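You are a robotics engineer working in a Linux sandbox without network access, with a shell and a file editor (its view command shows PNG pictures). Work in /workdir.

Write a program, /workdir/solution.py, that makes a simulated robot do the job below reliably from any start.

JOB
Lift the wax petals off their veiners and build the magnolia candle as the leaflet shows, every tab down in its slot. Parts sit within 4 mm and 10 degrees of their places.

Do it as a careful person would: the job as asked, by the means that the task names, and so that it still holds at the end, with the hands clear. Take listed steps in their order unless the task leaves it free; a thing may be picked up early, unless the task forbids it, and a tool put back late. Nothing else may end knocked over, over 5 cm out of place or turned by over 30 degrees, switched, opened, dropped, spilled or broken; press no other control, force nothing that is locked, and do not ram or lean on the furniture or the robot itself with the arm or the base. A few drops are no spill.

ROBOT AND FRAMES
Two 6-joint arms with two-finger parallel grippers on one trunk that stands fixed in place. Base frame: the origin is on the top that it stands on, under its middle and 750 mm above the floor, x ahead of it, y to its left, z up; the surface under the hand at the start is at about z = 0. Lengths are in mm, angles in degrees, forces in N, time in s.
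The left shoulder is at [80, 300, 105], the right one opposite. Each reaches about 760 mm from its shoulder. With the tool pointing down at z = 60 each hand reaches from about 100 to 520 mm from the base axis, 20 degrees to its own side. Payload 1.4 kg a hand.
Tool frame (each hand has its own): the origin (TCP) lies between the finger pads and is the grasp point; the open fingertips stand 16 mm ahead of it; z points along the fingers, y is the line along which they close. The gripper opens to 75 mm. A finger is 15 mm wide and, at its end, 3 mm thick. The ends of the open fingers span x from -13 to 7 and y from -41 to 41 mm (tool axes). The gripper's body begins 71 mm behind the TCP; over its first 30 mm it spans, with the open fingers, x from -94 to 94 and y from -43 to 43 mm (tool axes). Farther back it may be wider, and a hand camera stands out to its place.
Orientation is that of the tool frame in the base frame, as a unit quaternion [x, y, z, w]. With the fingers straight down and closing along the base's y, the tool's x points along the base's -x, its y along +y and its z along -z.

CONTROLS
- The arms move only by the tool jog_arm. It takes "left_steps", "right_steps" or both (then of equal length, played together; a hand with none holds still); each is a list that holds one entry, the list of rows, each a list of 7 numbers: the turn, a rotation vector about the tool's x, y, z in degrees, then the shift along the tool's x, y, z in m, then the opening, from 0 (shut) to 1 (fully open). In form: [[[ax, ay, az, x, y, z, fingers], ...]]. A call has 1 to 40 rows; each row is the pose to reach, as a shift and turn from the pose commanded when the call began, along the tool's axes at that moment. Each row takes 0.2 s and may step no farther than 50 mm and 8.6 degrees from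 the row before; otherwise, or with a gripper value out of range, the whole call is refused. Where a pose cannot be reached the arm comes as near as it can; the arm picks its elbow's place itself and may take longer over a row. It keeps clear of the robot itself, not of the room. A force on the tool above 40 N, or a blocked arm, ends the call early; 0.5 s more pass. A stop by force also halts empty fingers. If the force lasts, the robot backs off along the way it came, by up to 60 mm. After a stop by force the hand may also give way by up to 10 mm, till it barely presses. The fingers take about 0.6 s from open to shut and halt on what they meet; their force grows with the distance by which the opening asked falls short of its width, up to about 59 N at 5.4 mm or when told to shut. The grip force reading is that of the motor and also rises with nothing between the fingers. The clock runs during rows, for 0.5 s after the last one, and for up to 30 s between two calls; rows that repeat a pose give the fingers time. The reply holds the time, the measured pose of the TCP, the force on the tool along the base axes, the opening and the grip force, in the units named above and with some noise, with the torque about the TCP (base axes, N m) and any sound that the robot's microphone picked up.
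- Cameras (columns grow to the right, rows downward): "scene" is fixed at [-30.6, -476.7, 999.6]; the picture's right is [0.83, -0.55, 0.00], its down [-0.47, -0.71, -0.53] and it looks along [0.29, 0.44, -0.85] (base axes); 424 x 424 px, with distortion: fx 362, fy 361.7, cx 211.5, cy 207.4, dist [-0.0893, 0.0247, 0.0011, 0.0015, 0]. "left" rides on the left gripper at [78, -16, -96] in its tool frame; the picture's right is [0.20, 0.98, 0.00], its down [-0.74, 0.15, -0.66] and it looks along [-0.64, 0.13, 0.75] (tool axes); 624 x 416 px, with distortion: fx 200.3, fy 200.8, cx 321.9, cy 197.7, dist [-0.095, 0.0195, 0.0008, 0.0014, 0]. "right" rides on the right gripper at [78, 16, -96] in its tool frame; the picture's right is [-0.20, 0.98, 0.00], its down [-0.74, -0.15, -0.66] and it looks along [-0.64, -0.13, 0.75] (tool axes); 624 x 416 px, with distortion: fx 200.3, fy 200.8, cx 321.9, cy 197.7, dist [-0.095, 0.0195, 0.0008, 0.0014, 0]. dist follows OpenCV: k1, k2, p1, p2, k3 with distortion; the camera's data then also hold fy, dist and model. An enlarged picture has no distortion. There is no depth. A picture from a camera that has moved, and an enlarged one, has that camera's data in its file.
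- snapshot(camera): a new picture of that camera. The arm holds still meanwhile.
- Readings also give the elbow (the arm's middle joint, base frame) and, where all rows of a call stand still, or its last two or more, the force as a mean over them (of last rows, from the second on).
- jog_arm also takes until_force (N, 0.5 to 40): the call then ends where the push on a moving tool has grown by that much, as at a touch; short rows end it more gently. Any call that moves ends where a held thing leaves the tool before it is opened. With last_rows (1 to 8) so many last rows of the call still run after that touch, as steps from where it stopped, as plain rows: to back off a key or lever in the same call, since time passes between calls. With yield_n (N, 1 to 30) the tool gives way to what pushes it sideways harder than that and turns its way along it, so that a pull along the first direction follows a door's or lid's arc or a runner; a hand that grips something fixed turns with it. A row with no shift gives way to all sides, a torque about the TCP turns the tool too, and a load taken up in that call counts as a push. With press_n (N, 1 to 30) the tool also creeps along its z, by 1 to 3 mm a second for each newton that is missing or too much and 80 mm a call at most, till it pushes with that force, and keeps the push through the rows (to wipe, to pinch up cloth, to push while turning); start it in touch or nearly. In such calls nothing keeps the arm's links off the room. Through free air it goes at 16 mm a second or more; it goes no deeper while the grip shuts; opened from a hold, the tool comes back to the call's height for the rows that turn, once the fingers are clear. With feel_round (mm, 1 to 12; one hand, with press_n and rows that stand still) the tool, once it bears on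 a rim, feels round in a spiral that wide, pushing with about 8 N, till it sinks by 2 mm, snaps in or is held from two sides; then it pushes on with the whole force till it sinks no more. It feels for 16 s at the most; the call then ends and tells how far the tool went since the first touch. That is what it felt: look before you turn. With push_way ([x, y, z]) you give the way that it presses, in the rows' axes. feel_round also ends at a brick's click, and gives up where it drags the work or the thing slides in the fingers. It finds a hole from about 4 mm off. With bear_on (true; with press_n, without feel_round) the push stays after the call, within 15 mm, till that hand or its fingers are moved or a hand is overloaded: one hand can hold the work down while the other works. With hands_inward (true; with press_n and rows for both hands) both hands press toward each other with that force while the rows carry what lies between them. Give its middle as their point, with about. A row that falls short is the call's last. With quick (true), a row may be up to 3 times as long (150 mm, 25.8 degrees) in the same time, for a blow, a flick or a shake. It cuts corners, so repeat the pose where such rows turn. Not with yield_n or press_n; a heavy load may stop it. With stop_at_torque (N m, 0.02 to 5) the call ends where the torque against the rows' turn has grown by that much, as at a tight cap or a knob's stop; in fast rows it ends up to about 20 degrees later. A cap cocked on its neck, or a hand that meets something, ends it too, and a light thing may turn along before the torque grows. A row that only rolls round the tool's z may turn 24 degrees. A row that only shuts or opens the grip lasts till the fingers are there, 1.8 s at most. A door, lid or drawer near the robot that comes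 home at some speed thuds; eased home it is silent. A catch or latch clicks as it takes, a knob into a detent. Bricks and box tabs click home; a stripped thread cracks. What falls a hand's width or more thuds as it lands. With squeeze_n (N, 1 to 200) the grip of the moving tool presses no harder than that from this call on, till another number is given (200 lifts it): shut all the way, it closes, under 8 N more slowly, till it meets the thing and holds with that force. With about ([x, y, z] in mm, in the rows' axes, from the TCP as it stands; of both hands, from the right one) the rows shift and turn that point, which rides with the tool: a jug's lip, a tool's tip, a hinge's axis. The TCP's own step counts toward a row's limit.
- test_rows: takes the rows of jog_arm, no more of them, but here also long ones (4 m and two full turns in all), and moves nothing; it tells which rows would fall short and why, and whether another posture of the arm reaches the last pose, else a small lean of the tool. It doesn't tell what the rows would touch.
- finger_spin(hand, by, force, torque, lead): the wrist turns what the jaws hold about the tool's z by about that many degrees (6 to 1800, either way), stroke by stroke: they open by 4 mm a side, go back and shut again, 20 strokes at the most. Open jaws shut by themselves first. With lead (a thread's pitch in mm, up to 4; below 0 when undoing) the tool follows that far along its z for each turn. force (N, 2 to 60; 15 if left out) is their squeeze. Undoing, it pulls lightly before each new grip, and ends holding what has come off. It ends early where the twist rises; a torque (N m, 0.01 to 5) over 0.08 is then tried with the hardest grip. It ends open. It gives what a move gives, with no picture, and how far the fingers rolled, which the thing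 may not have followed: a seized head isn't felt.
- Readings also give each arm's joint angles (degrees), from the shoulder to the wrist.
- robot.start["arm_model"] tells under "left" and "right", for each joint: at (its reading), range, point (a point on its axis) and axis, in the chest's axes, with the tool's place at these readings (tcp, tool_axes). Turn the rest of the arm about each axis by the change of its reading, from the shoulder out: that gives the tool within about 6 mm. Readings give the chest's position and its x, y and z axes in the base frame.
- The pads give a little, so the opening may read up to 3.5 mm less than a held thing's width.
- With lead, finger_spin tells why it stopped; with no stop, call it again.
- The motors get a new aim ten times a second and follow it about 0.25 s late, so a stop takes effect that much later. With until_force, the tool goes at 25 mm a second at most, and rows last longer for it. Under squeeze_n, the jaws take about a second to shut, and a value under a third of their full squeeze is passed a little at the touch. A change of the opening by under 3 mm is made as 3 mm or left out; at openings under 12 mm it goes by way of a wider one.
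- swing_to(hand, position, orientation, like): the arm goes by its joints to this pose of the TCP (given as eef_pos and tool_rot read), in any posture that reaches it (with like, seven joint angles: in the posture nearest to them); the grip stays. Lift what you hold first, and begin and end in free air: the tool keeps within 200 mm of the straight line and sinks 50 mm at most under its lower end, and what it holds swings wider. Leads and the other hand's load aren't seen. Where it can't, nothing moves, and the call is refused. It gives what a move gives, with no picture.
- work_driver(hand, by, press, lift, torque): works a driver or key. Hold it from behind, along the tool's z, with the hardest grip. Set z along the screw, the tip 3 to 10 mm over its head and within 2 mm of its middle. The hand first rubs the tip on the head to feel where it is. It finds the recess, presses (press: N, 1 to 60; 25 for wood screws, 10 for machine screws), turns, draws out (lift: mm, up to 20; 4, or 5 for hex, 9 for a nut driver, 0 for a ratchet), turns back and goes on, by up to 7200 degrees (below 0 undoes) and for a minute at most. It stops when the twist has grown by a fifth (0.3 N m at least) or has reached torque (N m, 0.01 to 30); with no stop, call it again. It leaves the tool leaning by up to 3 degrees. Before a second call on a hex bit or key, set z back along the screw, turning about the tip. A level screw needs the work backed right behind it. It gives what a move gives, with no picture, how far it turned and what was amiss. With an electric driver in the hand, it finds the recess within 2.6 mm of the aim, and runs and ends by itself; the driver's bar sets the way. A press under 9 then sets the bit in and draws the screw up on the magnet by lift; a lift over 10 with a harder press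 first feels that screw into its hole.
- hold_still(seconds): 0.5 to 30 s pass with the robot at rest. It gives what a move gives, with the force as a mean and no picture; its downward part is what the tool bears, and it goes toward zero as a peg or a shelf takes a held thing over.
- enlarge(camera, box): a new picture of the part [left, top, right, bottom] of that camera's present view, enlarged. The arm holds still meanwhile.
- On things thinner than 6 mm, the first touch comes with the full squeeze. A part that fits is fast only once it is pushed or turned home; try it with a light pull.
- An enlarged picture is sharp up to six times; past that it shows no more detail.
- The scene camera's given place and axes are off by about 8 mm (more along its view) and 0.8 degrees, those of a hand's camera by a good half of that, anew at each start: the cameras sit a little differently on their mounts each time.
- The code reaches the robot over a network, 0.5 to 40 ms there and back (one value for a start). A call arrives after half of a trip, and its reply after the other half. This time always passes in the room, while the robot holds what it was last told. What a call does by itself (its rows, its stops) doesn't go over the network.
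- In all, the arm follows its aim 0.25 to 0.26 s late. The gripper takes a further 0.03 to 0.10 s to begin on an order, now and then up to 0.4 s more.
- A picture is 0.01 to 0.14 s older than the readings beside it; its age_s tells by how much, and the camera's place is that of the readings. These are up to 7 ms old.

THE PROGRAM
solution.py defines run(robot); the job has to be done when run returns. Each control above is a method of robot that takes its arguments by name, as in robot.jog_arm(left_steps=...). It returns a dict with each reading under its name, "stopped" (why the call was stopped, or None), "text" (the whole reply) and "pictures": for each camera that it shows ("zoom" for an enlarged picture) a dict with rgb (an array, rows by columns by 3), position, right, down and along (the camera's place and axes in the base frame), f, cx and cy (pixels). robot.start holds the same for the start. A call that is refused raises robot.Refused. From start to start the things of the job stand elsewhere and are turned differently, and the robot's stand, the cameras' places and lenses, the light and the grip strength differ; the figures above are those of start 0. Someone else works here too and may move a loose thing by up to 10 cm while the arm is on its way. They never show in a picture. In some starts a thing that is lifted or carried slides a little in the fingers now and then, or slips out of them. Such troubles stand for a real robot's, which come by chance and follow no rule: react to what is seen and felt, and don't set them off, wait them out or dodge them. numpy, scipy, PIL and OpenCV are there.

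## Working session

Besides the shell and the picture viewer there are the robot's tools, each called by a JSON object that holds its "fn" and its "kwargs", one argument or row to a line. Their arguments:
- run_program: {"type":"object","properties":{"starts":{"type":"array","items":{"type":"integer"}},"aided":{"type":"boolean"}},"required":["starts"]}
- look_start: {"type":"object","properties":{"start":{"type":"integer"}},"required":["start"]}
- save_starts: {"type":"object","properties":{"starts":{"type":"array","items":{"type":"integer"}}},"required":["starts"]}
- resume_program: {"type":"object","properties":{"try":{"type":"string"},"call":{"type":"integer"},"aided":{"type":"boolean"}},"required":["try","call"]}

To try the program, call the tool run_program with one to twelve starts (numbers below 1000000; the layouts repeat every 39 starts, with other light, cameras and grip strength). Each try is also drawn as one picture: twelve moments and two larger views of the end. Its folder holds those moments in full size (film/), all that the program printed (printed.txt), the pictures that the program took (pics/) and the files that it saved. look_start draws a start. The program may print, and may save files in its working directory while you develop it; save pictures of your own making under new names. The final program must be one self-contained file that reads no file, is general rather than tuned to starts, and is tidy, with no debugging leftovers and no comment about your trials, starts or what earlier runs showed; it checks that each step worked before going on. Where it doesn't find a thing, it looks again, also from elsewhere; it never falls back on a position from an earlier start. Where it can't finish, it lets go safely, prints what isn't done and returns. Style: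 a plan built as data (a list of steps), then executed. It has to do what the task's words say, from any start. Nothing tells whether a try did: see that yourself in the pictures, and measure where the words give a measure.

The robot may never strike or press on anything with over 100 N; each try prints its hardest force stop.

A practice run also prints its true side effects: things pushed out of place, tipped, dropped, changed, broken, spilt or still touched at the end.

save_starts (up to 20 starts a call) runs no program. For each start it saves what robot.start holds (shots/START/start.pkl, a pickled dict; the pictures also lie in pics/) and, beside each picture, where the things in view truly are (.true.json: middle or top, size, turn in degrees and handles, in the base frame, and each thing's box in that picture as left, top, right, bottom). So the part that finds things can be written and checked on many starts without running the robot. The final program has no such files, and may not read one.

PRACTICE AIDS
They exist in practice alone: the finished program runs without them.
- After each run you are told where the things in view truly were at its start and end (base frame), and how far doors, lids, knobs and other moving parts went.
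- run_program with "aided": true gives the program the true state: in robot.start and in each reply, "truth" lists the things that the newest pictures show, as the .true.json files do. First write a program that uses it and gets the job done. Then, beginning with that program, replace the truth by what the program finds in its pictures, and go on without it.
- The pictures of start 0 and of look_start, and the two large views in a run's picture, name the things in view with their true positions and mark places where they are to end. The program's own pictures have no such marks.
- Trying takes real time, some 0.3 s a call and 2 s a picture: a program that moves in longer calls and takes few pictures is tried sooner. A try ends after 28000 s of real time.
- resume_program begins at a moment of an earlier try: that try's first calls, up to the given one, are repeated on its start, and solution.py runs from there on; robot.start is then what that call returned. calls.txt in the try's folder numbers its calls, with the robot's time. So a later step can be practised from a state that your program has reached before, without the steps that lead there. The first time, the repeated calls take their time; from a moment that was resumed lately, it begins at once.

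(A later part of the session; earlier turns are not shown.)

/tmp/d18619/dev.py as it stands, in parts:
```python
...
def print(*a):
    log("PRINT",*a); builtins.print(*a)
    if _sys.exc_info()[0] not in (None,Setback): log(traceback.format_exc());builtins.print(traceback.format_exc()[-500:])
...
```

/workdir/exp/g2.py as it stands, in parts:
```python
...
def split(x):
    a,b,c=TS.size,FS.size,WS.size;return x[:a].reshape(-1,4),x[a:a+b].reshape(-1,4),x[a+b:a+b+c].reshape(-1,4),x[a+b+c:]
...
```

{"fn": "run_program", "kwargs": {
  "starts": [164,165,166,167,168,169,170,171,172,173,174,175],
  "aided": false
}}

```text
start 164: the program ran to its end; ended at 1067 s after 618 calls; force stops 0; side effects: none; picture: runs/074_start164/film.png
truly, at the start (base frame, mm): large white petal middle [460.0, -46.0, 2.0], turned -4.0 degrees; large white petal middle [284.0, 100.0, 27.0], turned 0.0 degrees; large white petal middle [148.0, 3.0, 2.0], turned -128.0 degrees; large white petal middle [466.0, 47.0, 9.0], turned -178.0 degrees; large white petal middle [405.0, 167.0, 6.0], turned 59.0 degrees; small pink petal middle [170.0, -188.0, 2.0], turned -173.0 degrees; small pink petal middle [477.0, -255.0, 2.0], turned 20.0 degrees; small pink petal middle [280.0, -576.0, 2.0], turned 153.0 degrees; small pink petal middle [186.0, -504.0, 2.0], turned 83.0 degrees; small pink petal middle [334.0, -248.0, 2.0], turned 63.0 degrees; yellow candle heart middle [125.0, -478.0, 26.0], turned -159.0 degrees; small casting veiner middle [392.0, -355.0, 22.0], turned 0.0 degrees; small casting veiner middle [267.0, -325.0, 22.0], turned 0.0 degrees; large casting veiner middle [439.0, 152.0, 19.0], turned -29.0 degrees; small casting veiner middle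 [392.0, -440.0, 22.0], turned 0.0 degrees; flower base middle [335.0, -155.0, 18.0], turned -90.0 degrees
truly, at the end (base frame, mm): large white petal middle [316.0, -97.0, 39.0], turned 108.0 degrees; large white petal middle [385.0, -191.0, 39.0], turned -36.0 degrees; large white petal middle [274.0, -155.0, 39.0], turned -180.0 degrees; large white petal middle [316.0, -214.0, 39.0], turned -108.0 degrees; large white petal middle [385.0, -119.0, 39.0], turned 36.0 degrees; small pink petal middle [306.0, -134.0, 52.0], turned 144.0 degrees; small pink petal middle [371.0, -155.0, 52.0], turned 0.0 degrees; small pink petal middle [306.0, -176.0, 52.0], turned -144.0 degrees; small pink petal middle [346.0, -189.0, 52.0], turned -72.0 degrees; small pink petal middle [346.0, -121.0, 52.0], turned 72.0 degrees; yellow candle heart middle [335.0, -155.0, 50.0], turned -142.0 degrees; small casting veiner middle [267.0, -410.0, 22.0], turned 0.0 degrees; small casting veiner middle [267.0, -495.0, 22.0], turned 0.0 degrees; small casting veiner middle [267.0, -325.0, 22.0], turned 0.0 degrees; large casting veiner middle [274.0, 185.0, 19.0], turned 0.0 degrees; small casting veiner middle [392.0, -440.0, 22.0], turned 0.0 degrees
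The magnolia candle is built.

start 165: the program ran to its end; ended at 1272 s after 766 calls; force stops 0; side effects: none; picture: runs/074_start165/film.png
truly, at the start (base frame, mm): large white petal middle [514.0, 419.0, 2.0], turned 87.0 degrees; large white petal middle [163.0, 379.0, 27.0], turned 27.0 degrees; large white petal middle [159.0, 229.0, 2.0], turned -22.0 degrees; large white petal middle [449.0, 244.0, 2.0], turned 72.0 degrees; large white petal middle [384.0, 532.0, 2.0], turned 130.0 degrees; small pink petal middle [205.0, -45.0, 2.0], turned -83.0 degrees; small pink petal middle [467.0, 69.0, 2.0], turned -124.0 degrees; small pink petal middle [310.0, 27.0, 2.0], turned -154.0 degrees; small pink petal middle [490.0, -72.0, 2.0], turned 76.0 degrees; small pink petal middle [198.0, -271.0, 2.0], turned 64.0 degrees; yellow candle heart middle [121.0, -54.0, 26.0], turned 58.0 degrees; peg block middle [395.0, -225.0, 8.0], turned -90.0 degrees; small casting veiner middle [392.0, -140.0, 22.0], turned 0.0 degrees; small casting veiner middle [267.0, -195.0, 22.0], turned 0.0 degrees; large casting veiner middle [274.0, 485.0, 19.0], turned 0.0 degrees; small casting veiner middle [267.0, -110.0, 22.0], turned 0.0 degrees
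truly, at the end (base frame, mm): large white petal middle [316.0, 203.0, 39.0], turned 108.0 degrees; large white petal middle [274.0, 145.0, 39.0], turned 180.0 degrees; large white petal middle [385.0, 181.0, 39.0], turned 36.0 degrees; large white petal middle [316.0, 87.0, 39.0], turned -108.0 degrees; large white petal middle [385.0, 109.0, 39.0], turned -36.0 degrees; small pink petal middle [306.0, 124.0, 52.0], turned -144.0 degrees; small pink petal middle [306.0, 166.0, 52.0], turned 144.0 degrees; small pink petal middle [371.0, 145.0, 52.0], turned 0.0 degrees; small pink petal middle [347.0, 111.0, 52.0], turned -72.0 degrees; small pink petal middle [347.0, 179.0, 52.0], turned 72.0 degrees; yellow candle heart middle [335.0, 145.0, 50.0], turned 115.0 degrees; large casting veiner middle [154.0, 375.0, 19.0], turned 27.0 degrees; large casting veiner middle [274.0, 485.0, 19.0], turned 0.0 degrees; large casting veiner middle [274.0, 315.0, 19.0], turned 0.0 degrees; small casting veiner middle [267.0, -195.0, 22.0], turned 0.0 degrees; peg block middle [395.0, -225.0, 8.0], turned -90.0 degrees
The magnolia candle is built.

start 166: the program ran to its end; ended at 1385 s after 800 calls; force stops 0; side effects: none; picture: runs/074_start166/film.png
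truly, at the start (base frame, mm): large white petal middle [164.0, 235.0, 2.0], turned -65.0 degrees; large white petal middle [254.0, 505.0, 23.0], turned -173.0 degrees; large white petal middle [107.0, 587.0, 2.0], turned 76.0 degrees; large white petal middle [421.0, 416.0, 9.0], turned 131.0 degrees; large white petal middle [405.0, 596.0, 2.0], turned -43.0 degrees; small pink petal middle [196.0, 161.0, 2.0], turned 142.0 degrees; small pink petal middle [450.0, 318.0, 2.0], turned 54.0 degrees; small pink petal middle [266.0, -78.0, 2.0], turned -26.0 degrees; small pink petal middle [457.0, 91.0, 2.0], turned -42.0 degrees; small pink petal middle [220.0, -182.0, 2.0], turned -70.0 degrees; yellow candle heart middle [102.0, 156.0, 26.0], turned 101.0 degrees; flower base middle [335.0, 245.0, 18.0], turned -90.0 degrees; large casting veiner middle [372.0, 453.0, 19.0], turned 0.0 degrees; large casting veiner middle [274.0, 415.0, 19.0], turned 0.0 degrees; peg block middle [395.0, -125.0, 8.0], turned -90.0 degrees; leaflet middle [614.0, 229.0, 133.0], turned -87.0 degrees
truly, at the end (base frame, mm): large white petal middle [273.0, 245.0, 39.0], turned -180.0 degrees; large white petal middle [316.0, 187.0, 39.0], turned -108.0 degrees; large white petal middle [385.0, 281.0, 39.0], turned 36.0 degrees; large white petal middle [385.0, 209.0, 39.0], turned -36.0 degrees; large white petal middle [316.0, 303.0, 39.0], turned 108.0 degrees; small pink petal middle [346.0, 211.0, 52.0], turned -72.0 degrees; small pink petal middle [306.0, 266.0, 52.0], turned 144.0 degrees; small pink petal middle [346.0, 279.0, 52.0], turned 72.0 degrees; small pink petal middle [306.0, 224.0, 52.0], turned -144.0 degrees; small pink petal middle [371.0, 245.0, 52.0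], turned 0.0 degrees; yellow candle heart middle [335.0, 245.0, 50.0], turned -61.0 degrees; large casting veiner middle [274.0, 415.0, 19.0], turned 0.0 degrees; large casting veiner middle [209.0, 505.0, 19.0], turned 12.0 degrees; large casting veiner middle [372.0, 453.0, 19.0], turned 0.0 degrees; large casting veiner middle [274.0, 585.0, 19.0], turned 0.0 degrees; flower base middle [335.0, 245.0, 18.0], turned -90.0 degrees
seat white petal 5 of 5: the white petal isn't where it was
The magnolia candle is built.

start 167: the program ran to its end; ended at 1225 s after 730 calls; force stops 0; side effects: none; picture: runs/074_start167/film.png
truly, at the start (base frame, mm): large white petal middle [184.0, 239.0, 2.0], turned -175.0 degrees; large white petal middle [288.0, 199.0, 27.0], turned -5.0 degrees; large white petal middle [501.0, 306.0, 2.0], turned 75.0 degrees; large white petal middle [437.0, 69.0, 2.0], turned 50.0 degrees; large white petal middle [103.0, 11.0, 2.0], turned -116.0 degrees; small pink petal middle [228.0, -126.0, 2.0], turned 43.0 degrees; small pink petal middle [479.0, -139.0, 2.0], turned -55.0 degrees; small pink petal middle [294.0, -543.0, 2.0], turned -97.0 degrees; small pink petal middle [475.0, -36.0, 2.0], turned 118.0 degrees; small pink petal middle [380.0, -319.0, 2.0], turned 100.0 degrees; yellow candle heart middle [480.0, -318.0, 26.0], turned 35.0 degrees; small casting veiner middle [392.0, -255.0, 22.0], turned 0.0 degrees; large casting veiner middle [399.0, 230.0, 19.0], turned 0.0 degrees; small casting veiner middle [345.0, -349.0, 22.0], turned -21.0 degrees; large casting veiner middle [274.0, 285.0, 19.0], turned 0.0 degrees; small casting veiner middle [267.0, -310.0, 22.0], turned 0.0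 degrees
truly, at the end (base frame, mm): large white petal middle [385.0, -19.0, 39.0], turned 36.0 degrees; large white petal middle [274.0, -55.0, 39.0], turned 180.0 degrees; large white petal middle [316.0, -113.0, 39.0], turned -108.0 degrees; large white petal middle [316.0, 3.0, 39.0], turned 108.0 degrees; large white petal middle [385.0, -91.0, 39.0], turned -36.0 degrees; small pink petal middle [371.0, -55.0, 52.0], turned 0.0 degrees; small pink petal middle [306.0, -34.0, 52.0], turned 144.0 degrees; small pink petal middle [347.0, -89.0, 52.0], turned -72.0 degrees; small pink petal middle [306.0, -76.0, 52.0], turned -144.0 degrees; small pink petal middle [346.0, -21.0, 52.0], turned 72.0 degrees; yellow candle heart middle [335.0, -55.0, 50.0], turned -85.0 degrees; small casting veiner middle [267.0, -395.0, 22.0], turned 0.0 degrees; small casting veiner middle [267.0, -310.0, 22.0], turned 0.0 degrees; large casting veiner middle [274.0, 285.0, 19.0], turned 0.0 degrees; small casting veiner middle [345.0, -349.0, 22.0], turned -21.0 degrees; small casting veiner middle [267.0, -225.0, 22.0], turned 0.0 degrees
The magnolia candle is built.

start 168: the program ran to its end; ended at 1396 s after 754 calls; force stops 0; side effects: none; picture: runs/074_start168/film.png
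truly, at the start (base frame, mm): large white petal middle [414.0, 98.0, 2.0], turned -151.0 degrees; large white petal middle [45.0, 158.0, 2.0], turned -154.0 degrees; large white petal middle [361.0, 453.0, 2.0], turned 69.0 degrees; large white petal middle [457.0, 278.0, 4.0], turned -137.0 degrees; small pink petal middle [406.0, -140.0, 2.0], turned 174.0 degrees; small pink petal middle [244.0, -413.0, 2.0], turned 145.0 degrees; small pink petal middle [274.0, 118.0, 2.0], turned 90.0 degrees; small pink petal middle [413.0, -8.0, 2.0], turned 70.0 degrees; yellow candle heart middle [338.0, -125.0, 26.0], turned -36.0 degrees; large casting veiner middle [414.0, 304.0, 19.0], turned -25.0 degrees; small casting veiner middle [342.0, -290.0, 22.0], turned 0.0 degrees; large casting veiner middle [349.0, 195.0, 19.0], turned 0.0 degrees; peg block middle [345.0, -375.0, 8.0], turned -90.0 degrees; small casting veiner middle [342.0, -205.0, 22.0], turned 0.0 degrees; small casting veiner middle [217.0, -260.0, 22.0], turned 0.0 degrees; small casting veiner middle [217.0, -345.0, 22.0], turned 0.0 degrees
truly, at the end (base frame, mm): large white petal middle [335.0, 31.0, 39.0], turned 36.0 degrees; large white petal middle [223.0, -5.0, 39.0], turned 180.0 degrees; large white petal middle [335.0, -41.0, 39.0], turned -36.0 degrees; large white petal middle [266.0, -63.0, 39.0], turned -108.0 degrees; large white petal middle [266.0, 53.0, 39.0], turned 108.0 degrees; small pink petal middle [297.0, -39.0, 52.0], turned -72.0 degrees; small pink petal middle [321.0, -5.0, 52.0], turned 0.0 degrees; small pink petal middle [256.0, 16.0, 52.0], turned 144.0 degrees; small pink petal middle [256.0, -26.0, 52.0], turned -144.0 degrees; small pink petal middle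 [296.0, 29.0, 52.0], turned 72.0 degrees; yellow candle heart middle [285.0, -5.0, 50.0], turned -175.0 degrees; small casting veiner middle [217.0, -345.0, 22.0], turned 0.0 degrees; large casting veiner middle [224.0, 335.0, 19.0], turned 0.0 degrees; small casting veiner middle [217.0, -260.0, 22.0], turned 0.0 degrees; peg block middle [345.0, -375.0, 8.0], turned -90.0 degrees; large casting veiner middle [224.0, 250.0, 19.0], turned 0.0 degrees
seat pink petal 5 of 5: the pink petal can't be made out between the fingers
The magnolia candle is built.

start 169: the program ran to its end; ended at 1173 s after 691 calls; force stops 0; side effects: none; picture: runs/074_start169/film.png
truly, at the start (base frame, mm): large white petal middle [169.0, 394.0, 2.0], turned -95.0 degrees; large white petal middle [93.0, 150.0, 2.0], turned -51.0 degrees; large white petal middle [185.0, 191.0, 2.0], turned -77.0 degrees; large white petal middle [431.0, 537.0, 2.0], turned 88.0 degrees; large white petal middle [475.0, 444.0, 2.0], turned -89.0 degrees; small pink petal middle [165.0, -15.0, 2.0], turned -137.0 degrees; small pink petal middle [270.0, 25.0, 2.0], turned -111.0 degrees; small pink petal middle [313.0, -178.0, 10.0], turned -163.0 degrees; small pink petal middle [536.0, -205.0, 2.0], turned 153.0 degrees; yellow candle heart middle [450.0, 143.0, 26.0], turned -150.0 degrees; large casting veiner middle [399.0, 345.0, 19.0], turned 0.0 degrees; peg block middle [395.0, -225.0, 8.0], turned -90.0 degrees; large casting veiner middle [274.0, 315.0, 19.0], turned 0.0 degrees; large casting veiner middle [399.0, 430.0, 19.0], turned 0.0 degrees; flower base middle [335.0, 145.0, 18.0], turned -90.0 degrees; small casting veiner middle [392.0, -140.0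, 22.0], turned 0.0 degrees
truly, at the end (base frame, mm): large white petal middle [274.0, 145.0, 39.0], turned 180.0 degrees; large white petal middle [385.0, 109.0, 39.0], turned -36.0 degrees; large white petal middle [385.0, 181.0, 39.0], turned 36.0 degrees; large white petal middle [316.0, 87.0, 39.0], turned -108.0 degrees; large white petal middle [316.0, 203.0, 39.0], turned 108.0 degrees; small pink petal middle [346.0, 111.0, 52.0], turned -72.0 degrees; small pink petal middle [306.0, 166.0, 52.0], turned 144.0 degrees; small pink petal middle [346.0, 179.0, 52.0], turned 72.0 degrees; small pink petal middle [371.0, 145.0, 52.0], turned 0.0 degrees; small pink petal middle [306.0, 124.0, 52.0], turned -144.0 degrees; yellow candle heart middle [335.0, 145.0, 50.0], turned -153.0 degrees; large casting veiner middle [274.0, 400.0, 19.0], turned 0.0 degrees; large casting veiner middle [274.0, 485.0, 19.0], turned 0.0 degrees; large casting veiner middle [274.0, 315.0, 19.0], turned 0.0 degrees; small casting veiner middle [267.0, -195.0, 22.0], turned 0.0 degrees; large casting veiner middle [399.0, 430.0, 19.0], turned 0.0 degrees
The magnolia candle is built.

start 170: the program ran to its end; ended at 1222 s after 707 calls; force stops 0; side effects: none; picture: runs/074_start170/film.png
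truly, at the start (base frame, mm): large white petal middle [459.0, 169.0, 2.0], turned -68.0 degrees; large white petal middle [186.0, 198.0, 2.0], turned -12.0 degrees; large white petal middle [101.0, 466.0, 8.0], turned -41.0 degrees; large white petal middle [561.0, 446.0, 2.0], turned 174.0 degrees; large white petal middle [385.0, 420.0, 27.0], turned 9.0 degrees; small pink petal middle [192.0, 125.0, 2.0], turned 133.0 degrees; small pink petal middle [320.0, -304.0, 2.0], turned -26.0 degrees; small pink petal middle [417.0, -336.0, 2.0], turned 27.0 degrees; small pink petal middle [394.0, 273.0, 2.0], turned 21.0 degrees; small pink petal middle [467.0, 95.0, 2.0], turned 8.0 degrees; yellow candle heart middle [202.0, -164.0, 26.0], turned -53.0 degrees; large casting veiner middle [399.0, 345.0, 19.0], turned 0.0 degrees; peg block middle [395.0, -225.0, 8.0], turned -90.0 degrees; large casting veiner middle [274.0, 315.0, 19.0], turned 0.0 degrees; large casting veiner middle [376.0, 419.0, 19.0], turned 9.0 degrees; small casting veiner middle [392.0, -140.0, 22.0], turned 0.0 degrees
truly, at the end (base frame, mm): large white petal middle [385.0, 181.0, 39.0], turned 36.0 degrees; large white petal middle [316.0, 87.0, 39.0], turned -108.0 degrees; large white petal middle [273.0, 145.0, 39.0], turned 180.0 degrees; large white petal middle [316.0, 203.0, 39.0], turned 108.0 degrees; large white petal middle [385.0, 109.0, 39.0], turned -36.0 degrees; small pink petal middle [306.0, 124.0, 52.0], turned -144.0 degrees; small pink petal middle [306.0, 166.0, 52.0], turned 144.0 degrees; small pink petal middle [346.0, 179.0, 52.0], turned 72.0 degrees; small pink petal middle [371.0, 145.0, 52.0], turned 0.0 degrees; small pink petal middle [346.0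, 111.0, 52.0], turned -72.0 degrees; yellow candle heart middle [335.0, 145.0, 50.0], turned -13.0 degrees; large casting veiner middle [127.0, 429.0, 19.0], turned -36.0 degrees; large casting veiner middle [274.0, 400.0, 19.0], turned 0.0 degrees; large casting veiner middle [274.0, 315.0, 19.0], turned 0.0 degrees; small casting veiner middle [267.0, -195.0, 22.0], turned 0.0 degrees; large casting veiner middle [376.0, 419.0, 19.0], turned 9.0 degrees
seat pink petal 2 of 5: the pink petal isn't where it was
seat pink petal 5 of 5: the fingers missed the pink petal
The magnolia candle is built.

start 171: the program ran to its end; ended at 1392 s after 802 calls; force stops 0; side effects: none; picture: runs/074_start171/film.png
truly, at the start (base frame, mm): large white petal middle [290.0, 157.0, 27.0], turned -3.0 degrees; large white petal middle [301.0, 300.0, 27.0], turned 2.0 degrees; large white petal middle [420.0, 485.0, 2.0], turned 10.0 degrees; large white petal middle [182.0, 251.0, 2.0], turned 100.0 degrees; large white petal middle [204.0, 68.0, 2.0], turned -73.0 degrees; small pink petal middle [333.0, -78.0, 2.0], turned -159.0 degrees; small pink petal middle [194.0, -140.0, 2.0], turned -8.0 degrees; small pink petal middle [516.0, -370.0, 2.0], turned -20.0 degrees; small pink petal middle [453.0, -143.0, 2.0], turned 158.0 degrees; small pink petal middle [189.0, -368.0, 2.0], turned 167.0 degrees; yellow candle heart middle [485.0, -33.0, 26.0], turned 171.0 degrees; large casting veiner middle [399.0, 330.0, 19.0], turned 0.0 degrees; large casting veiner middle [399.0, 245.0, 19.0], turned 0.0 degrees; peg block middle [395.0, -325.0, 8.0], turned -90.0 degrees; small casting veiner middle [392.0, -240.0, 22.0], turned 0.0 degrees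; large casting veiner middle [291.0, 300.0, 19.0], turned 2.0 degrees
truly, at the end (base frame, mm): large white petal middle [385.0, 81.0, 39.0], turned 36.0 degrees; large white petal middle [316.0, -13.0, 39.0], turned -108.0 degrees; large white petal middle [316.0, 104.0, 39.0], turned 108.0 degrees; large white petal middle [273.0, 45.0, 39.0], turned -180.0 degrees; large white petal middle [385.0, 9.0, 39.0], turned -36.0 degrees; small pink petal middle [306.0, 66.0, 52.0], turned 144.0 degrees; small pink petal middle [306.0, 24.0, 52.0], turned -144.0 degrees; small pink petal middle [346.0, 79.0, 52.0], turned 72.0 degrees; small pink petal middle [347.0, 11.0, 52.0], turned -72.0 degrees; small pink petal middle [371.0, 45.0, 52.0], turned 0.0 degrees; yellow candle heart middle [335.0, 45.0, 50.0], turned 47.0 degrees; large casting veiner middle [274.0, 385.0, 19.0], turned 0.0 degrees; small casting veiner middle [267.0, -295.0, 22.0], turned 0.0 degrees; large casting veiner middle [291.0, 300.0, 19.0], turned 2.0 degrees; peg block middle [395.0, -325.0, 8.0], turned -90.0 degrees; small casting veiner middle [167.0, -175.0, 22.0], turned 39.0 degrees
seat pink petal 3 of 5: something is in the right hand's way
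The magnolia candle is built.

start 172: the program ran to its end; ended at 1373 s after 782 calls; force stops 0; side effects: none; picture: runs/074_start172/film.png
truly, at the start (base frame, mm): large white petal middle [258.0, 320.0, 7.0], turned -77.0 degrees; large white petal middle [195.0, 181.0, 2.0], turned 94.0 degrees; large white petal middle [428.0, 363.0, 15.0], turned -144.0 degrees; large white petal middle [441.0, 268.0, 2.0], turned 51.0 degrees; small pink petal middle [509.0, -115.0, 2.0], turned -118.0 degrees; small pink petal middle [207.0, 33.0, 2.0], turned -171.0 degrees; small pink petal middle [322.0, -286.0, 2.0], turned -84.0 degrees; small pink petal middle [332.0, 28.0, 2.0], turned -153.0 degrees; small pink petal middle [461.0, 182.0, 2.0], turned 31.0 degrees; yellow candle heart middle [427.0, 28.0, 26.0], turned -57.0 degrees; large casting veiner middle [399.0, 345.0, 19.0], turned 0.0 degrees; peg block middle [395.0, -225.0, 8.0], turned -90.0 degrees; large casting veiner middle [294.0, 315.0, 19.0], turned 0.0 degrees; large casting veiner middle [399.0, 430.0, 19.0], turned 0.0 degrees; small casting veiner middle [392.0, -140.0, 22.0], turned 0.0 degrees; flower base middle [335.0, 145.0, 18.0], turned -90.0 degrees
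truly, at the end (base frame, mm): large white petal middle [316.0, 204.0, 39.0], turned 108.0 degrees; large white petal middle [316.0, 87.0, 39.0], turned -108.0 degrees; large white petal middle [385.0, 181.0, 39.0], turned 36.0 degrees; large white petal middle [274.0, 145.0, 39.0], turned 180.0 degrees; large white petal middle [385.0, 109.0, 39.0], turned -36.0 degrees; small pink petal middle [347.0, 111.0, 52.0], turned -72.0 degrees; small pink petal middle [306.0, 124.0, 52.0], turned -144.0 degrees; small pink petal middle [347.0, 179.0, 52.0], turned 72.0 degrees; small pink petal middle [306.0, 166.0, 52.0], turned 144.0 degrees; small pink petal middle [371.0, 145.0, 52.0], turned 0.0 degrees; yellow candle heart middle [335.0, 145.0, 50.0], turned 104.0 degrees; large casting veiner middle [149.0, 472.0, 19.0], turned 22.0 degrees; large casting veiner middle [274.0, 400.0, 19.0], turned 0.0 degrees; small casting veiner middle [267.0, -195.0, 22.0], turned 0.0 degrees; large casting veiner middle [303.0, 297.0, 19.0], turned 24.0 degrees; peg block middle [395.0, -225.0, 8.0], turned -90.0 degrees
seat white petal 5 of 5: something is in the left hand's way
The magnolia candle is built.

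start 173: the program ran to its end; ended at 1684 s after 972 calls; force stops 0; side effects: none; picture: runs/074_start173/film.png
truly, at the start (base frame, mm): large white petal middle [191.0, 13.0, 2.0], turned -31.0 degrees; large white petal middle [165.0, 370.0, 2.0], turned 175.0 degrees; large white petal middle [172.0, 143.0, 2.0], turned -103.0 degrees; large white petal middle [169.0, 265.0, 2.0], turned -93.0 degrees; large white petal middle [493.0, 324.0, 2.0], turned 146.0 degrees; small pink petal middle [535.0, -203.0, 2.0], turned 5.0 degrees; small pink petal middle [342.0, -88.0, 2.0], turned -155.0 degrees; small pink petal middle [124.0, -42.0, 2.0], turned 19.0 degrees; small pink petal middle [256.0, -387.0, 2.0], turned 152.0 degrees; small pink petal middle [560.0, -289.0, 2.0], turned -145.0 degrees; yellow candle heart middle [184.0, -81.0, 26.0], turned 14.0 degrees; large casting veiner middle [399.0, 330.0, 19.0], turned 0.0 degrees; large casting veiner middle [399.0, 245.0, 19.0], turned 0.0 degrees; peg block middle [395.0, -325.0, 8.0], turned -90.0 degrees; small casting veiner middle [392.0, -240.0, 22.0], turned 0.0 degrees; large casting veiner middle [274.0, 300.0, 19.0], turned 0.0 degrees
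truly, at the end (base frame, mm): large white petal middle [385.0, 9.0, 39.0], turned -36.0 degrees; large white petal middle [274.0, 45.0, 39.0], turned 180.0 degrees; large white petal middle [316.0, -13.0, 39.0], turned -108.0 degrees; large white petal middle [316.0, 103.0, 39.0], turned 108.0 degrees; large white petal middle [385.0, 81.0, 39.0], turned 36.0 degrees; small pink petal middle [371.0, 45.0, 52.0], turned 0.0 degrees; small pink petal middle [306.0, 24.0, 52.0], turned -144.0 degrees; small pink petal middle [346.0, 79.0, 52.0], turned 72.0 degrees; small pink petal middle [306.0, 66.0, 52.0], turned 144.0 degrees; small pink petal middle [346.0, 11.0, 52.0], turned -72.0 degrees; yellow candle heart middle [335.0, 45.0, 50.0], turned 54.0 degrees; large casting veiner middle [274.0, 385.0, 19.0], turned 0.0 degrees; small casting veiner middle [267.0, -295.0, 22.0], turned 0.0 degrees; large casting veiner middle [274.0, 300.0, 19.0], turned 0.0 degrees; small casting veiner middle [267.0, -210.0, 22.0], turned 0.0 degrees; large casting veiner middle [274.0, 215.0, 19.0], turned 0.0 degrees
seat pink petal 1 of 5: the right arm stopped short: stopped in row 9 (right hand): the held thing left the tool; the commanded pose is now the measured one
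seat pink petal 2 of 5: the pink petal isn't where it was
seat pink petal 2 of 5: the right arm stopped short: stopped in row 1 (right hand): the held thing left the tool; the commanded pose is now the measured one
seat pink petal 3 of 5: the right arm stopped short: stopped in row 8 (right hand): the held thing left the tool; the commanded pose is now the measured one
seat pink petal 5 of 5: the pink petal is still not seated
The magnolia candle is built.

start 174: the program ran to its end; ended at 1615 s after 888 calls; force stops 0; side effects: none; picture: runs/074_start174/film.png
truly, at the start (base frame, mm): large white petal middle [193.0, 42.0, 2.0], turned -111.0 degrees; large white petal middle [187.0, 211.0, 11.0], turned -62.0 degrees; large white petal middle [305.0, 379.0, 2.0], turned 80.0 degrees; large white petal middle [481.0, 186.0, 2.0], turned -179.0 degrees; large white petal middle [582.0, 232.0, 2.0], turned -69.0 degrees; small pink petal middle [365.0, -191.0, 2.0], turned -156.0 degrees; small pink petal middle [496.0, -296.0, 2.0], turned -33.0 degrees; small pink petal middle [209.0, -332.0, 2.0], turned -12.0 degrees; small pink petal middle [175.0, -48.0, 2.0], turned 170.0 degrees; small pink petal middle [453.0, -220.0, 2.0], turned -104.0 degrees; yellow candle heart middle [241.0, -175.0, 26.0], turned 82.0 degrees; small casting veiner middle [392.0, -255.0, 22.0], turned 0.0 degrees; small casting veiner middle [392.0, -340.0, 22.0], turned 0.0 degrees; large casting veiner middle [399.0, 230.0, 19.0], turned 0.0 degrees; large casting veiner middle [274.0, 285.0, 19.0], turned 0.0 degrees; small casting veiner middle [267.0, -310.0, 22.0], turned 0.0 degrees
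truly, at the end (base frame, mm): large white petal middle [385.0, -91.0, 39.0], turned -36.0 degrees; large white petal middle [385.0, -19.0, 39.0], turned 36.0 degrees; large white petal middle [316.0, -113.0, 39.0], turned -108.0 degrees; large white petal middle [316.0, 3.0, 39.0], turned 108.0 degrees; large white petal middle [274.0, -55.0, 39.0], turned -180.0 degrees; small pink petal middle [346.0, -21.0, 52.0], turned 72.0 degrees; small pink petal middle [371.0, -55.0, 52.0], turned 0.0 degrees; small pink petal middle [306.0, -34.0, 52.0], turned 144.0 degrees; small pink petal middle [306.0, -76.0, 52.0], turned -144.0 degrees; small pink petal middle [347.0, -89.0, 52.0], turned -72.0 degrees; yellow candle heart middle [335.0, -55.0, 50.0], turned 0.0 degrees; small casting veiner middle [267.0, -395.0, 22.0], turned 0.0 degrees; small casting veiner middle [267.0, -310.0, 22.0], turned 0.0 degrees; large casting veiner middle [274.0, 285.0, 19.0], turned 0.0 degrees; small casting veiner middle [267.0, -225.0, 22.0], turned 0.0 degrees; large casting veiner middle [228.0, 234.0, 19.0], turned -25.0 degrees
seat white petal 5 of 5: something is in the right hand's way
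seat white petal 5 of 5: the left arm stopped short: None
seat white petal 5 of 5: something is in the right hand's way
seat pink petal 5 of 5: the pink petal isn't where it was
The magnolia candle is built.

start 175: the program ran to its end; ended at 1320 s after 789 calls; force stops 0; side effects: none; picture: runs/074_start175/film.png
truly, at the start (base frame, mm): large white petal middle [314.0, 53.0, 2.0], turned 10.0 degrees; large white petal middle [423.0, 62.0, 2.0], turned 165.0 degrees; large white petal middle [187.0, 118.0, 2.0], turned -38.0 degrees; large white petal middle [553.0, 216.0, 2.0], turned -48.0 degrees; large white petal middle [440.0, 314.0, 2.0], turned -151.0 degrees; small pink petal middle [337.0, -251.0, 9.0], turned -5.0 degrees; small pink petal middle [487.0, -453.0, 2.0], turned -169.0 degrees; small pink petal middle [120.0, -111.0, 2.0], turned 51.0 degrees; small pink petal middle [224.0, 57.0, 2.0], turned 87.0 degrees; small pink petal middle [96.0, -429.0, 2.0], turned -22.0 degrees; yellow candle heart middle [439.0, -157.0, 26.0], turned -111.0 degrees; small casting veiner middle [392.0, -255.0, 22.0], turned 0.0 degrees; small casting veiner middle [392.0, -340.0, 22.0], turned 0.0 degrees; large casting veiner middle [399.0, 230.0, 19.0], turned 0.0 degrees; large casting veiner middle [274.0, 285.0, 19.0], turned 0.0 degrees; small casting veiner middle [267.0, -310.0, 22.0], turned 0.0 degrees
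truly, at the end (base frame, mm): large white petal middle [316.0, -113.0, 39.0], turned -108.0 degrees; large white petal middle [316.0, 3.0, 39.0], turned 108.0 degrees; large white petal middle [385.0, -91.0, 39.0], turned -36.0 degrees; large white petal middle [274.0, -55.0, 39.0], turned -180.0 degrees; large white petal middle [385.0, -19.0, 39.0], turned 36.0 degrees; small pink petal middle [346.0, -21.0, 52.0], turned 72.0 degrees; small pink petal middle [347.0, -89.0, 52.0], turned -72.0 degrees; small pink petal middle [306.0, -76.0, 52.0], turned -144.0 degrees; small pink petal middle [306.0, -34.0, 52.0], turned 144.0 degrees; small pink petal middle [371.0, -55.0, 52.0], turned 0.0 degrees; yellow candle heart middle [335.0, -55.0, 50.0], turned 64.0 degrees; small casting veiner middle [267.0, -395.0, 22.0], turned 0.0 degrees; small casting veiner middle [267.0, -310.0, 22.0], turned 0.0 degrees; large casting veiner middle [274.0, 285.0, 19.0], turned 0.0 degrees; small casting veiner middle [267.0, -225.0, 22.0], turned 0.0 degrees; peg block middle [395.0, -425.0, 8.0], turned -90.0 degrees
seat pink petal 2 of 5: the right arm stopped short: stopped in row 9 (right hand): the held thing left the tool; the commanded pose is now the measured one
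seat pink petal 5 of 5: the right arm stopped short: stopped in row 9 (right hand): the held thing left the tool; the commanded pose is now the measured one
The magnolia candle is built.
```

```bash
cd /workdir; ls runs/074_start172 runs/074_start172/film | head -40; cat runs/074_start172/printed.txt; python3 - <<'E'
import cv2,glob,numpy as np
ims=[]
for s in range(164,176):
    im=cv2.imread(f'runs/074_start{s}/film.png');print(im.shape) if s==164 else None
E
```

```text
runs/074_start172:
calls.txt
film
film.png
pics
printed.txt
solution.py

runs/074_start172/film:
00_0s.png
01_44s.png
02_97s.png
03_144s.png
04_208s.png
05_337s.png
06_470s.png
07_726s.png
08_849s.png
09_1000s.png
10_1231s.png
11_1373s.png
seat white petal 5 of 5: something is in the left hand's way
The magnolia candle is built.
(1000, 1280, 3)
```

View /workdir/runs/074_start172/film.png

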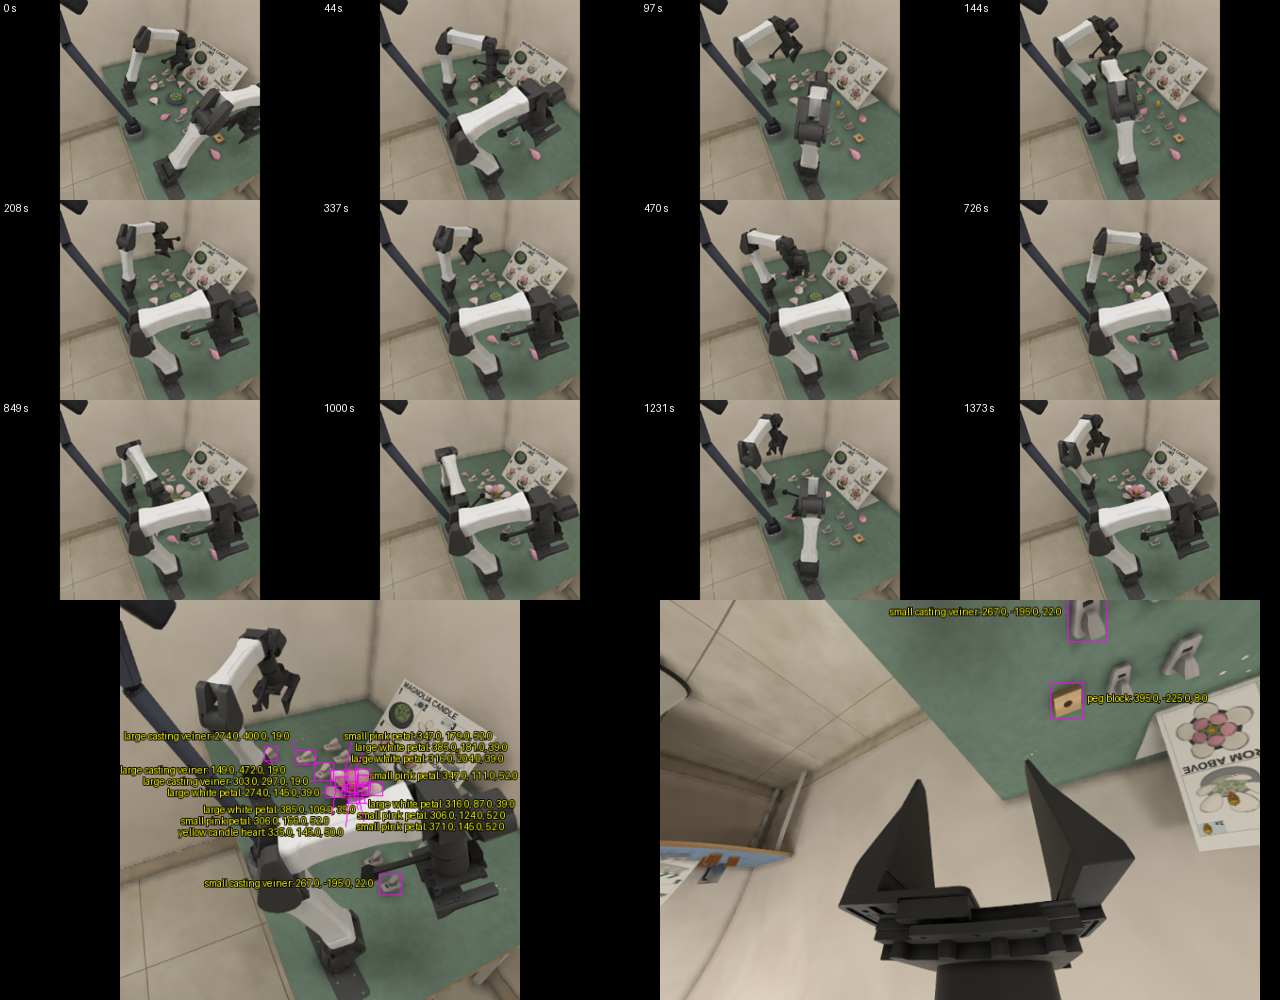

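```bash
cd /workdir; ls runs/074_start172/pics | head -8; ls runs/074_start172/pics/*.png | wc -l; sed -n '1,5p' runs/074_start172/calls.txt | cut -c1-220; python3 - <<'E'
import cv2,glob,numpy as np,os
ims=[]
for s in range(164,176):
    fs=sorted(glob.glob(f'runs/074_start{s}/pics/*.png'),key=lambda f:int(os.path.basename(f).split('_')[0]))
    im=cv2.resize(cv2.imread(fs[-1]),(400,300));cv2.putText(im,str(s),(5,22),0,.8,(0,255,255),2);ims.append(im)
cv2.imwrite('v/end074.png',np.vstack([np.hstack(ims[i:i+4]) for i in (0,4,8)]))
E
```

```text
000_left.json
000_left.png
000_right.json
000_right.png
000_scene.json
000_scene.png
002_left.json
002_left.png
261
1 0.8 s swing_to
2 0.8 s snapshot
3 4.0 s jog_arm
4 4.7 s swing_to
5 4.7 s snapshot
```

View /workdir/v/end074.png

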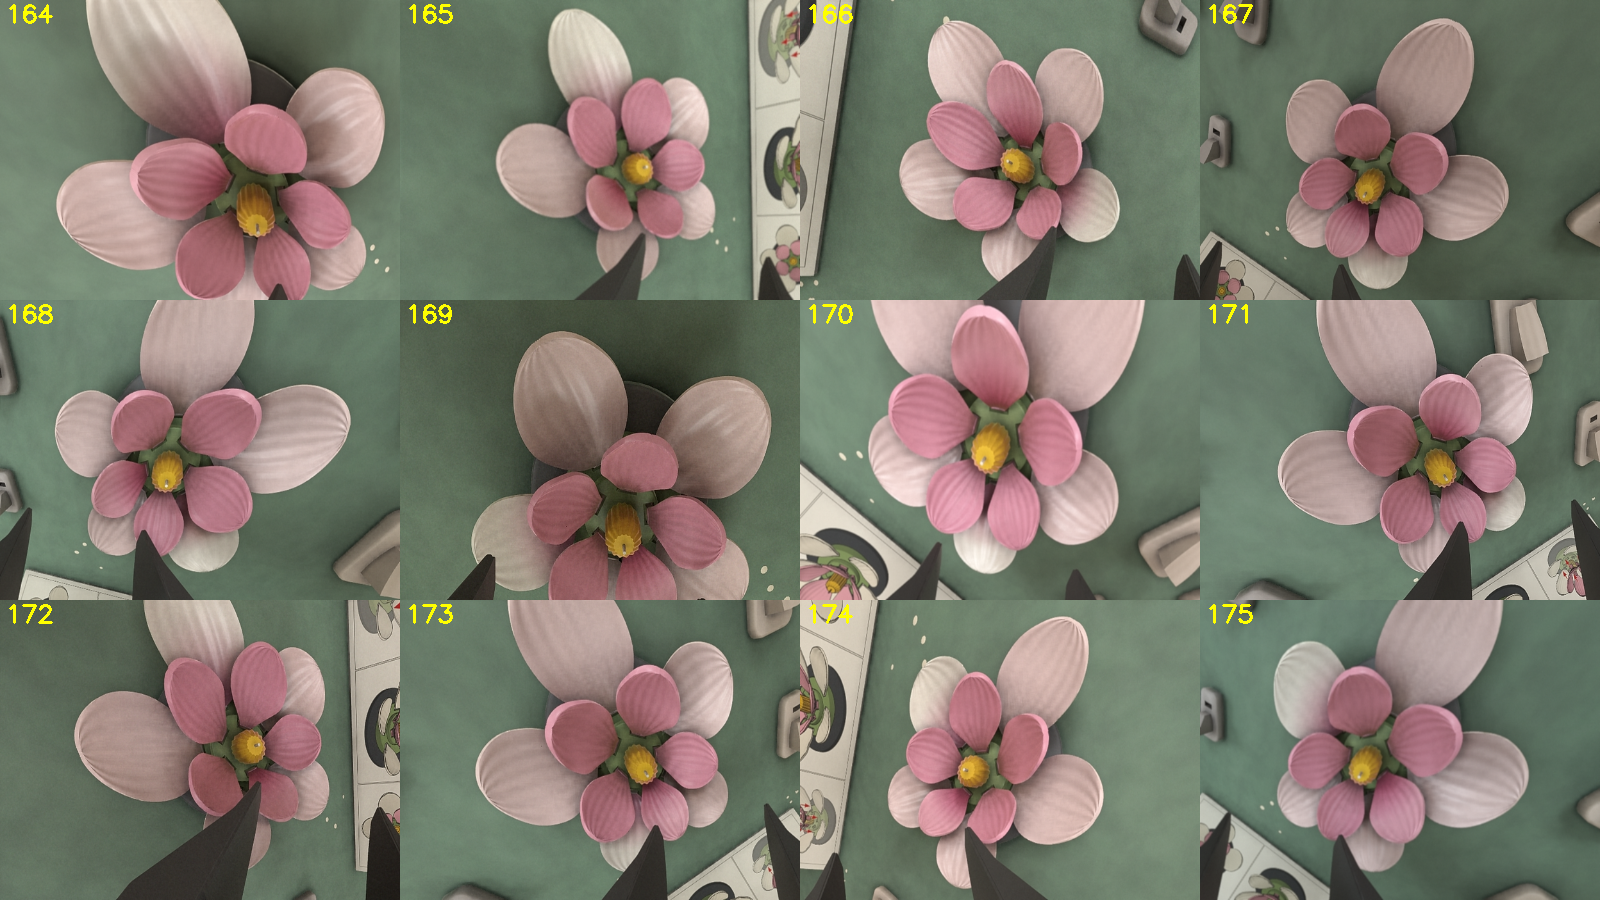

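```bash
cd /workdir; python3 - <<'E'
import cv2,glob,numpy as np,os
T={int(l.split()[0]):float(l.split()[1]) for l in open('runs/074_start172/calls.txt') if l[0].isdigit()}
fs=sorted(glob.glob('runs/074_start172/pics/*.png'),key=lambda f:int(os.path.basename(f).split('_')[0]))
n=lambda f:int(os.path.basename(f).split('_')[0])
fs=[f for f in fs if 300<=T.get(n(f),0)<=800];print(len(fs))
ims=[]
for f in fs[:108]:
    im=cv2.resize(cv2.imread(f),(160,120));cv2.putText(im,'%d %ds'%(n(f),T[n(f)]),(3,14),0,.45,(0,255,255),1);ims.append(im)
while len(ims)%12: ims.append(ims[0]*0)
cv2.imwrite('v/c172.png',np.vstack([np.hstack(ims[i:i+12]) for i in range(0,len(ims),12)]))
E
```

```text
65
```

View /workdir/v/c172.png

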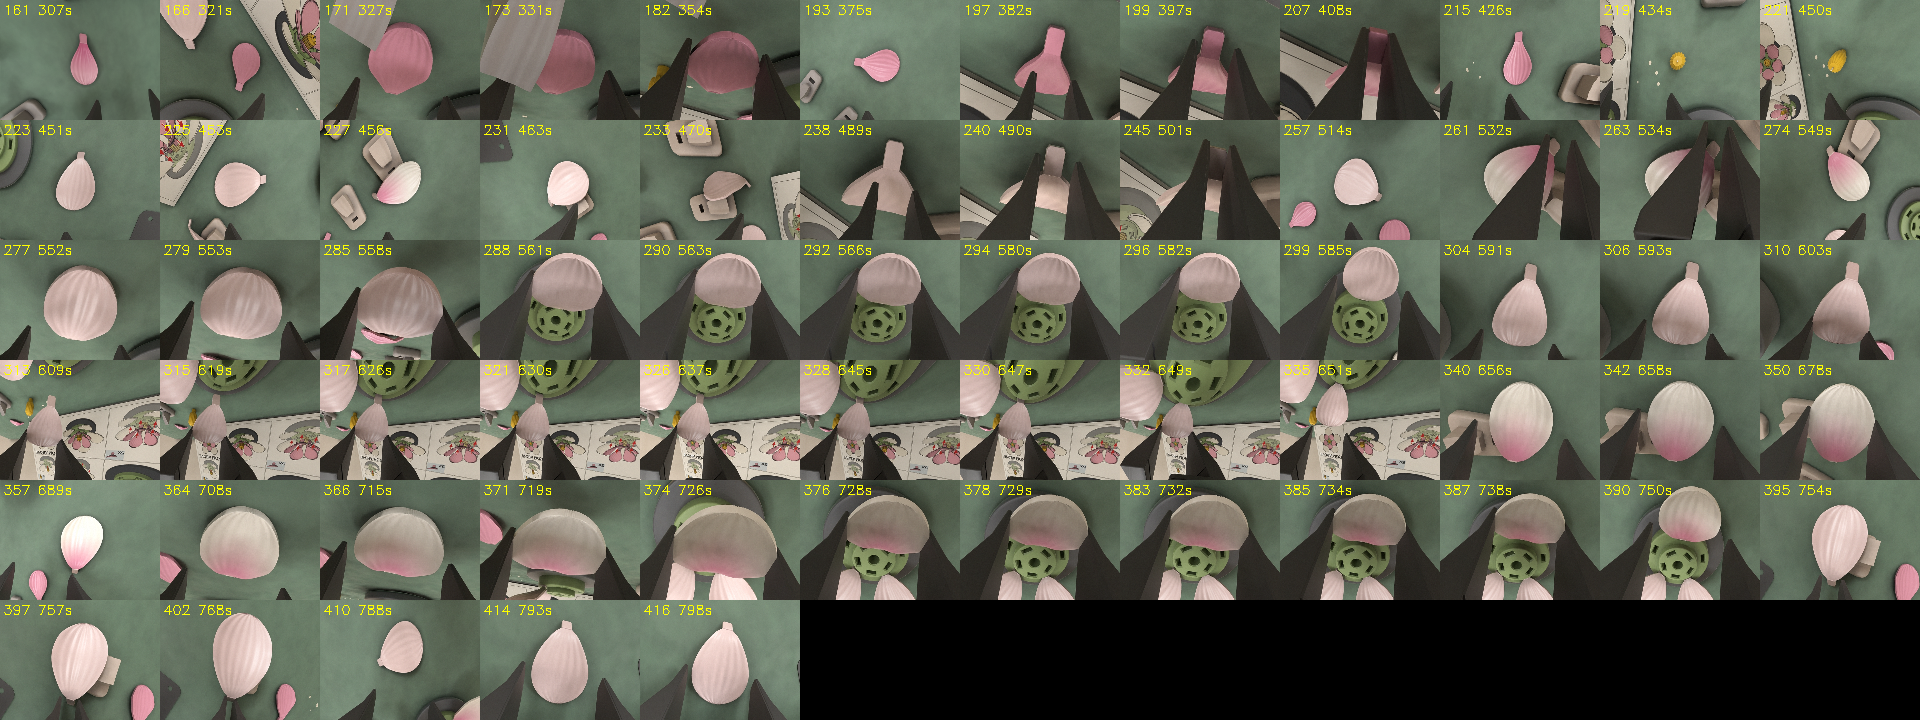

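```bash
cd /workdir; python3 - <<'E'
import cv2,glob,numpy as np,os
T={int(l.split()[0]):float(l.split()[1]) for l in open('runs/074_start172/calls.txt') if l[0].isdigit()}
fs=sorted(glob.glob('runs/074_start172/pics/*.png'),key=lambda f:int(os.path.basename(f).split('_')[0]))
n=lambda f:int(os.path.basename(f).split('_')[0])
fs=[f for f in fs if n(f) in(227,233,261,263,274)]+[f for f in fs if 435<=n(f)<=520];print([n(f) for f in fs])
ims=[]
for f in fs[:24]:
    im=cv2.resize(cv2.imread(f),(300,225));cv2.putText(im,'%d %ds'%(n(f),T[n(f)]),(3,16),0,.55,(0,255,255),1);ims.append(im)
while len(ims)%6: ims.append(ims[0]*0)
cv2.imwrite('v/c172.png',np.vstack([np.hstack(ims[i:i+6]) for i in range(0,len(ims),6)]))
E
sed -n '258,276p;435,500p' runs/074_start172/calls.txt | tr '\n' ';' | cut -c1-2500
```

```text
[227, 233, 261, 263, 274, 436, 439, 441, 450, 452, 454, 457, 460, 464, 474, 477, 479, 484, 496, 500, 502, 506, 509, 511, 513, 515, 518]
258 514.1 s enlarge;259 524.4 s jog_arm;260 529.2 s jog_arm;261 532.5 s jog_arm;262 532.6 s enlarge;263 534.1 s jog_arm;264 534.2 s enlarge;265 535.5 s jog_arm;266 537.3 s jog_arm;267 539.6 s jog_arm;268 539.6 s enlarge;269 544.5 s jog_arm;270 545.9 s jog_arm;271 545.9 s enlarge;272 548.1 s jog_arm;273 548.1 s enlarge;274 549.6 s jog_arm;275 549.7 s enlarge;276 551.0 s jog_arm;435 842.4 s jog_arm;436 843.9 s jog_arm;437 845.9 s jog_arm;438 847.0 s jog_arm;439 848.1 s jog_arm;440 849.3 s jog_arm;441 851.0 s jog_arm;442 853.4 s jog_arm;443 858.4 s jog_arm;444 859.1 s jog_arm;445 859.1 s enlarge;446 868.9 s jog_arm;447 873.6 s jog_arm;448 874.4 s jog_arm;449 874.4 s enlarge;450 876.0 s jog_arm;451 876.0 s enlarge;452 877.4 s jog_arm;453 879.1 s jog_arm;454 881.5 s jog_arm;455 881.5 s enlarge;456 886.4 s jog_arm;457 888.6 s jog_arm;458 888.6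 s enlarge;459 890.8 s jog_arm;460 890.8 s enlarge;461 892.2 s jog_arm;462 892.3 s enlarge;463 893.7 s jog_arm;464 893.7 s enlarge;465 895.5 s jog_arm;466 895.5 s enlarge;467 897.3 s jog_arm;468 899.7 s jog_arm;469 899.7 s enlarge;470 902.0 s jog_arm;471 902.0 s enlarge;472 905.0 s jog_arm;473 909.0 s jog_arm;474 909.0 s enlarge;475 910.8 s jog_arm;476 910.8 s enlarge;477 912.2 s jog_arm;478 913.3 s jog_arm;479 914.5 s jog_arm;480 915.6 s jog_arm;481 917.3 s jog_arm;482 919.7 s jog_arm;483 919.7 s enlarge;484 924.5 s jog_arm;485 928.5 s jog_arm;486 928.5 s enlarge;487 930.7 s jog_arm;488 930.7 s enlarge;489 932.1 s jog_arm;490 932.1 s enlarge;491 933.3 s jog_arm;492 933.3 s enlarge;493 934.9 s jog_arm;494 935.0 s enlarge;495 936.5 s jog_arm;496 936.5 s enlarge;497 937.9 s jog_arm;498 938.0 s enlarge;499 939.8 s jog_arm;500 942.1 s jog_arm;
```

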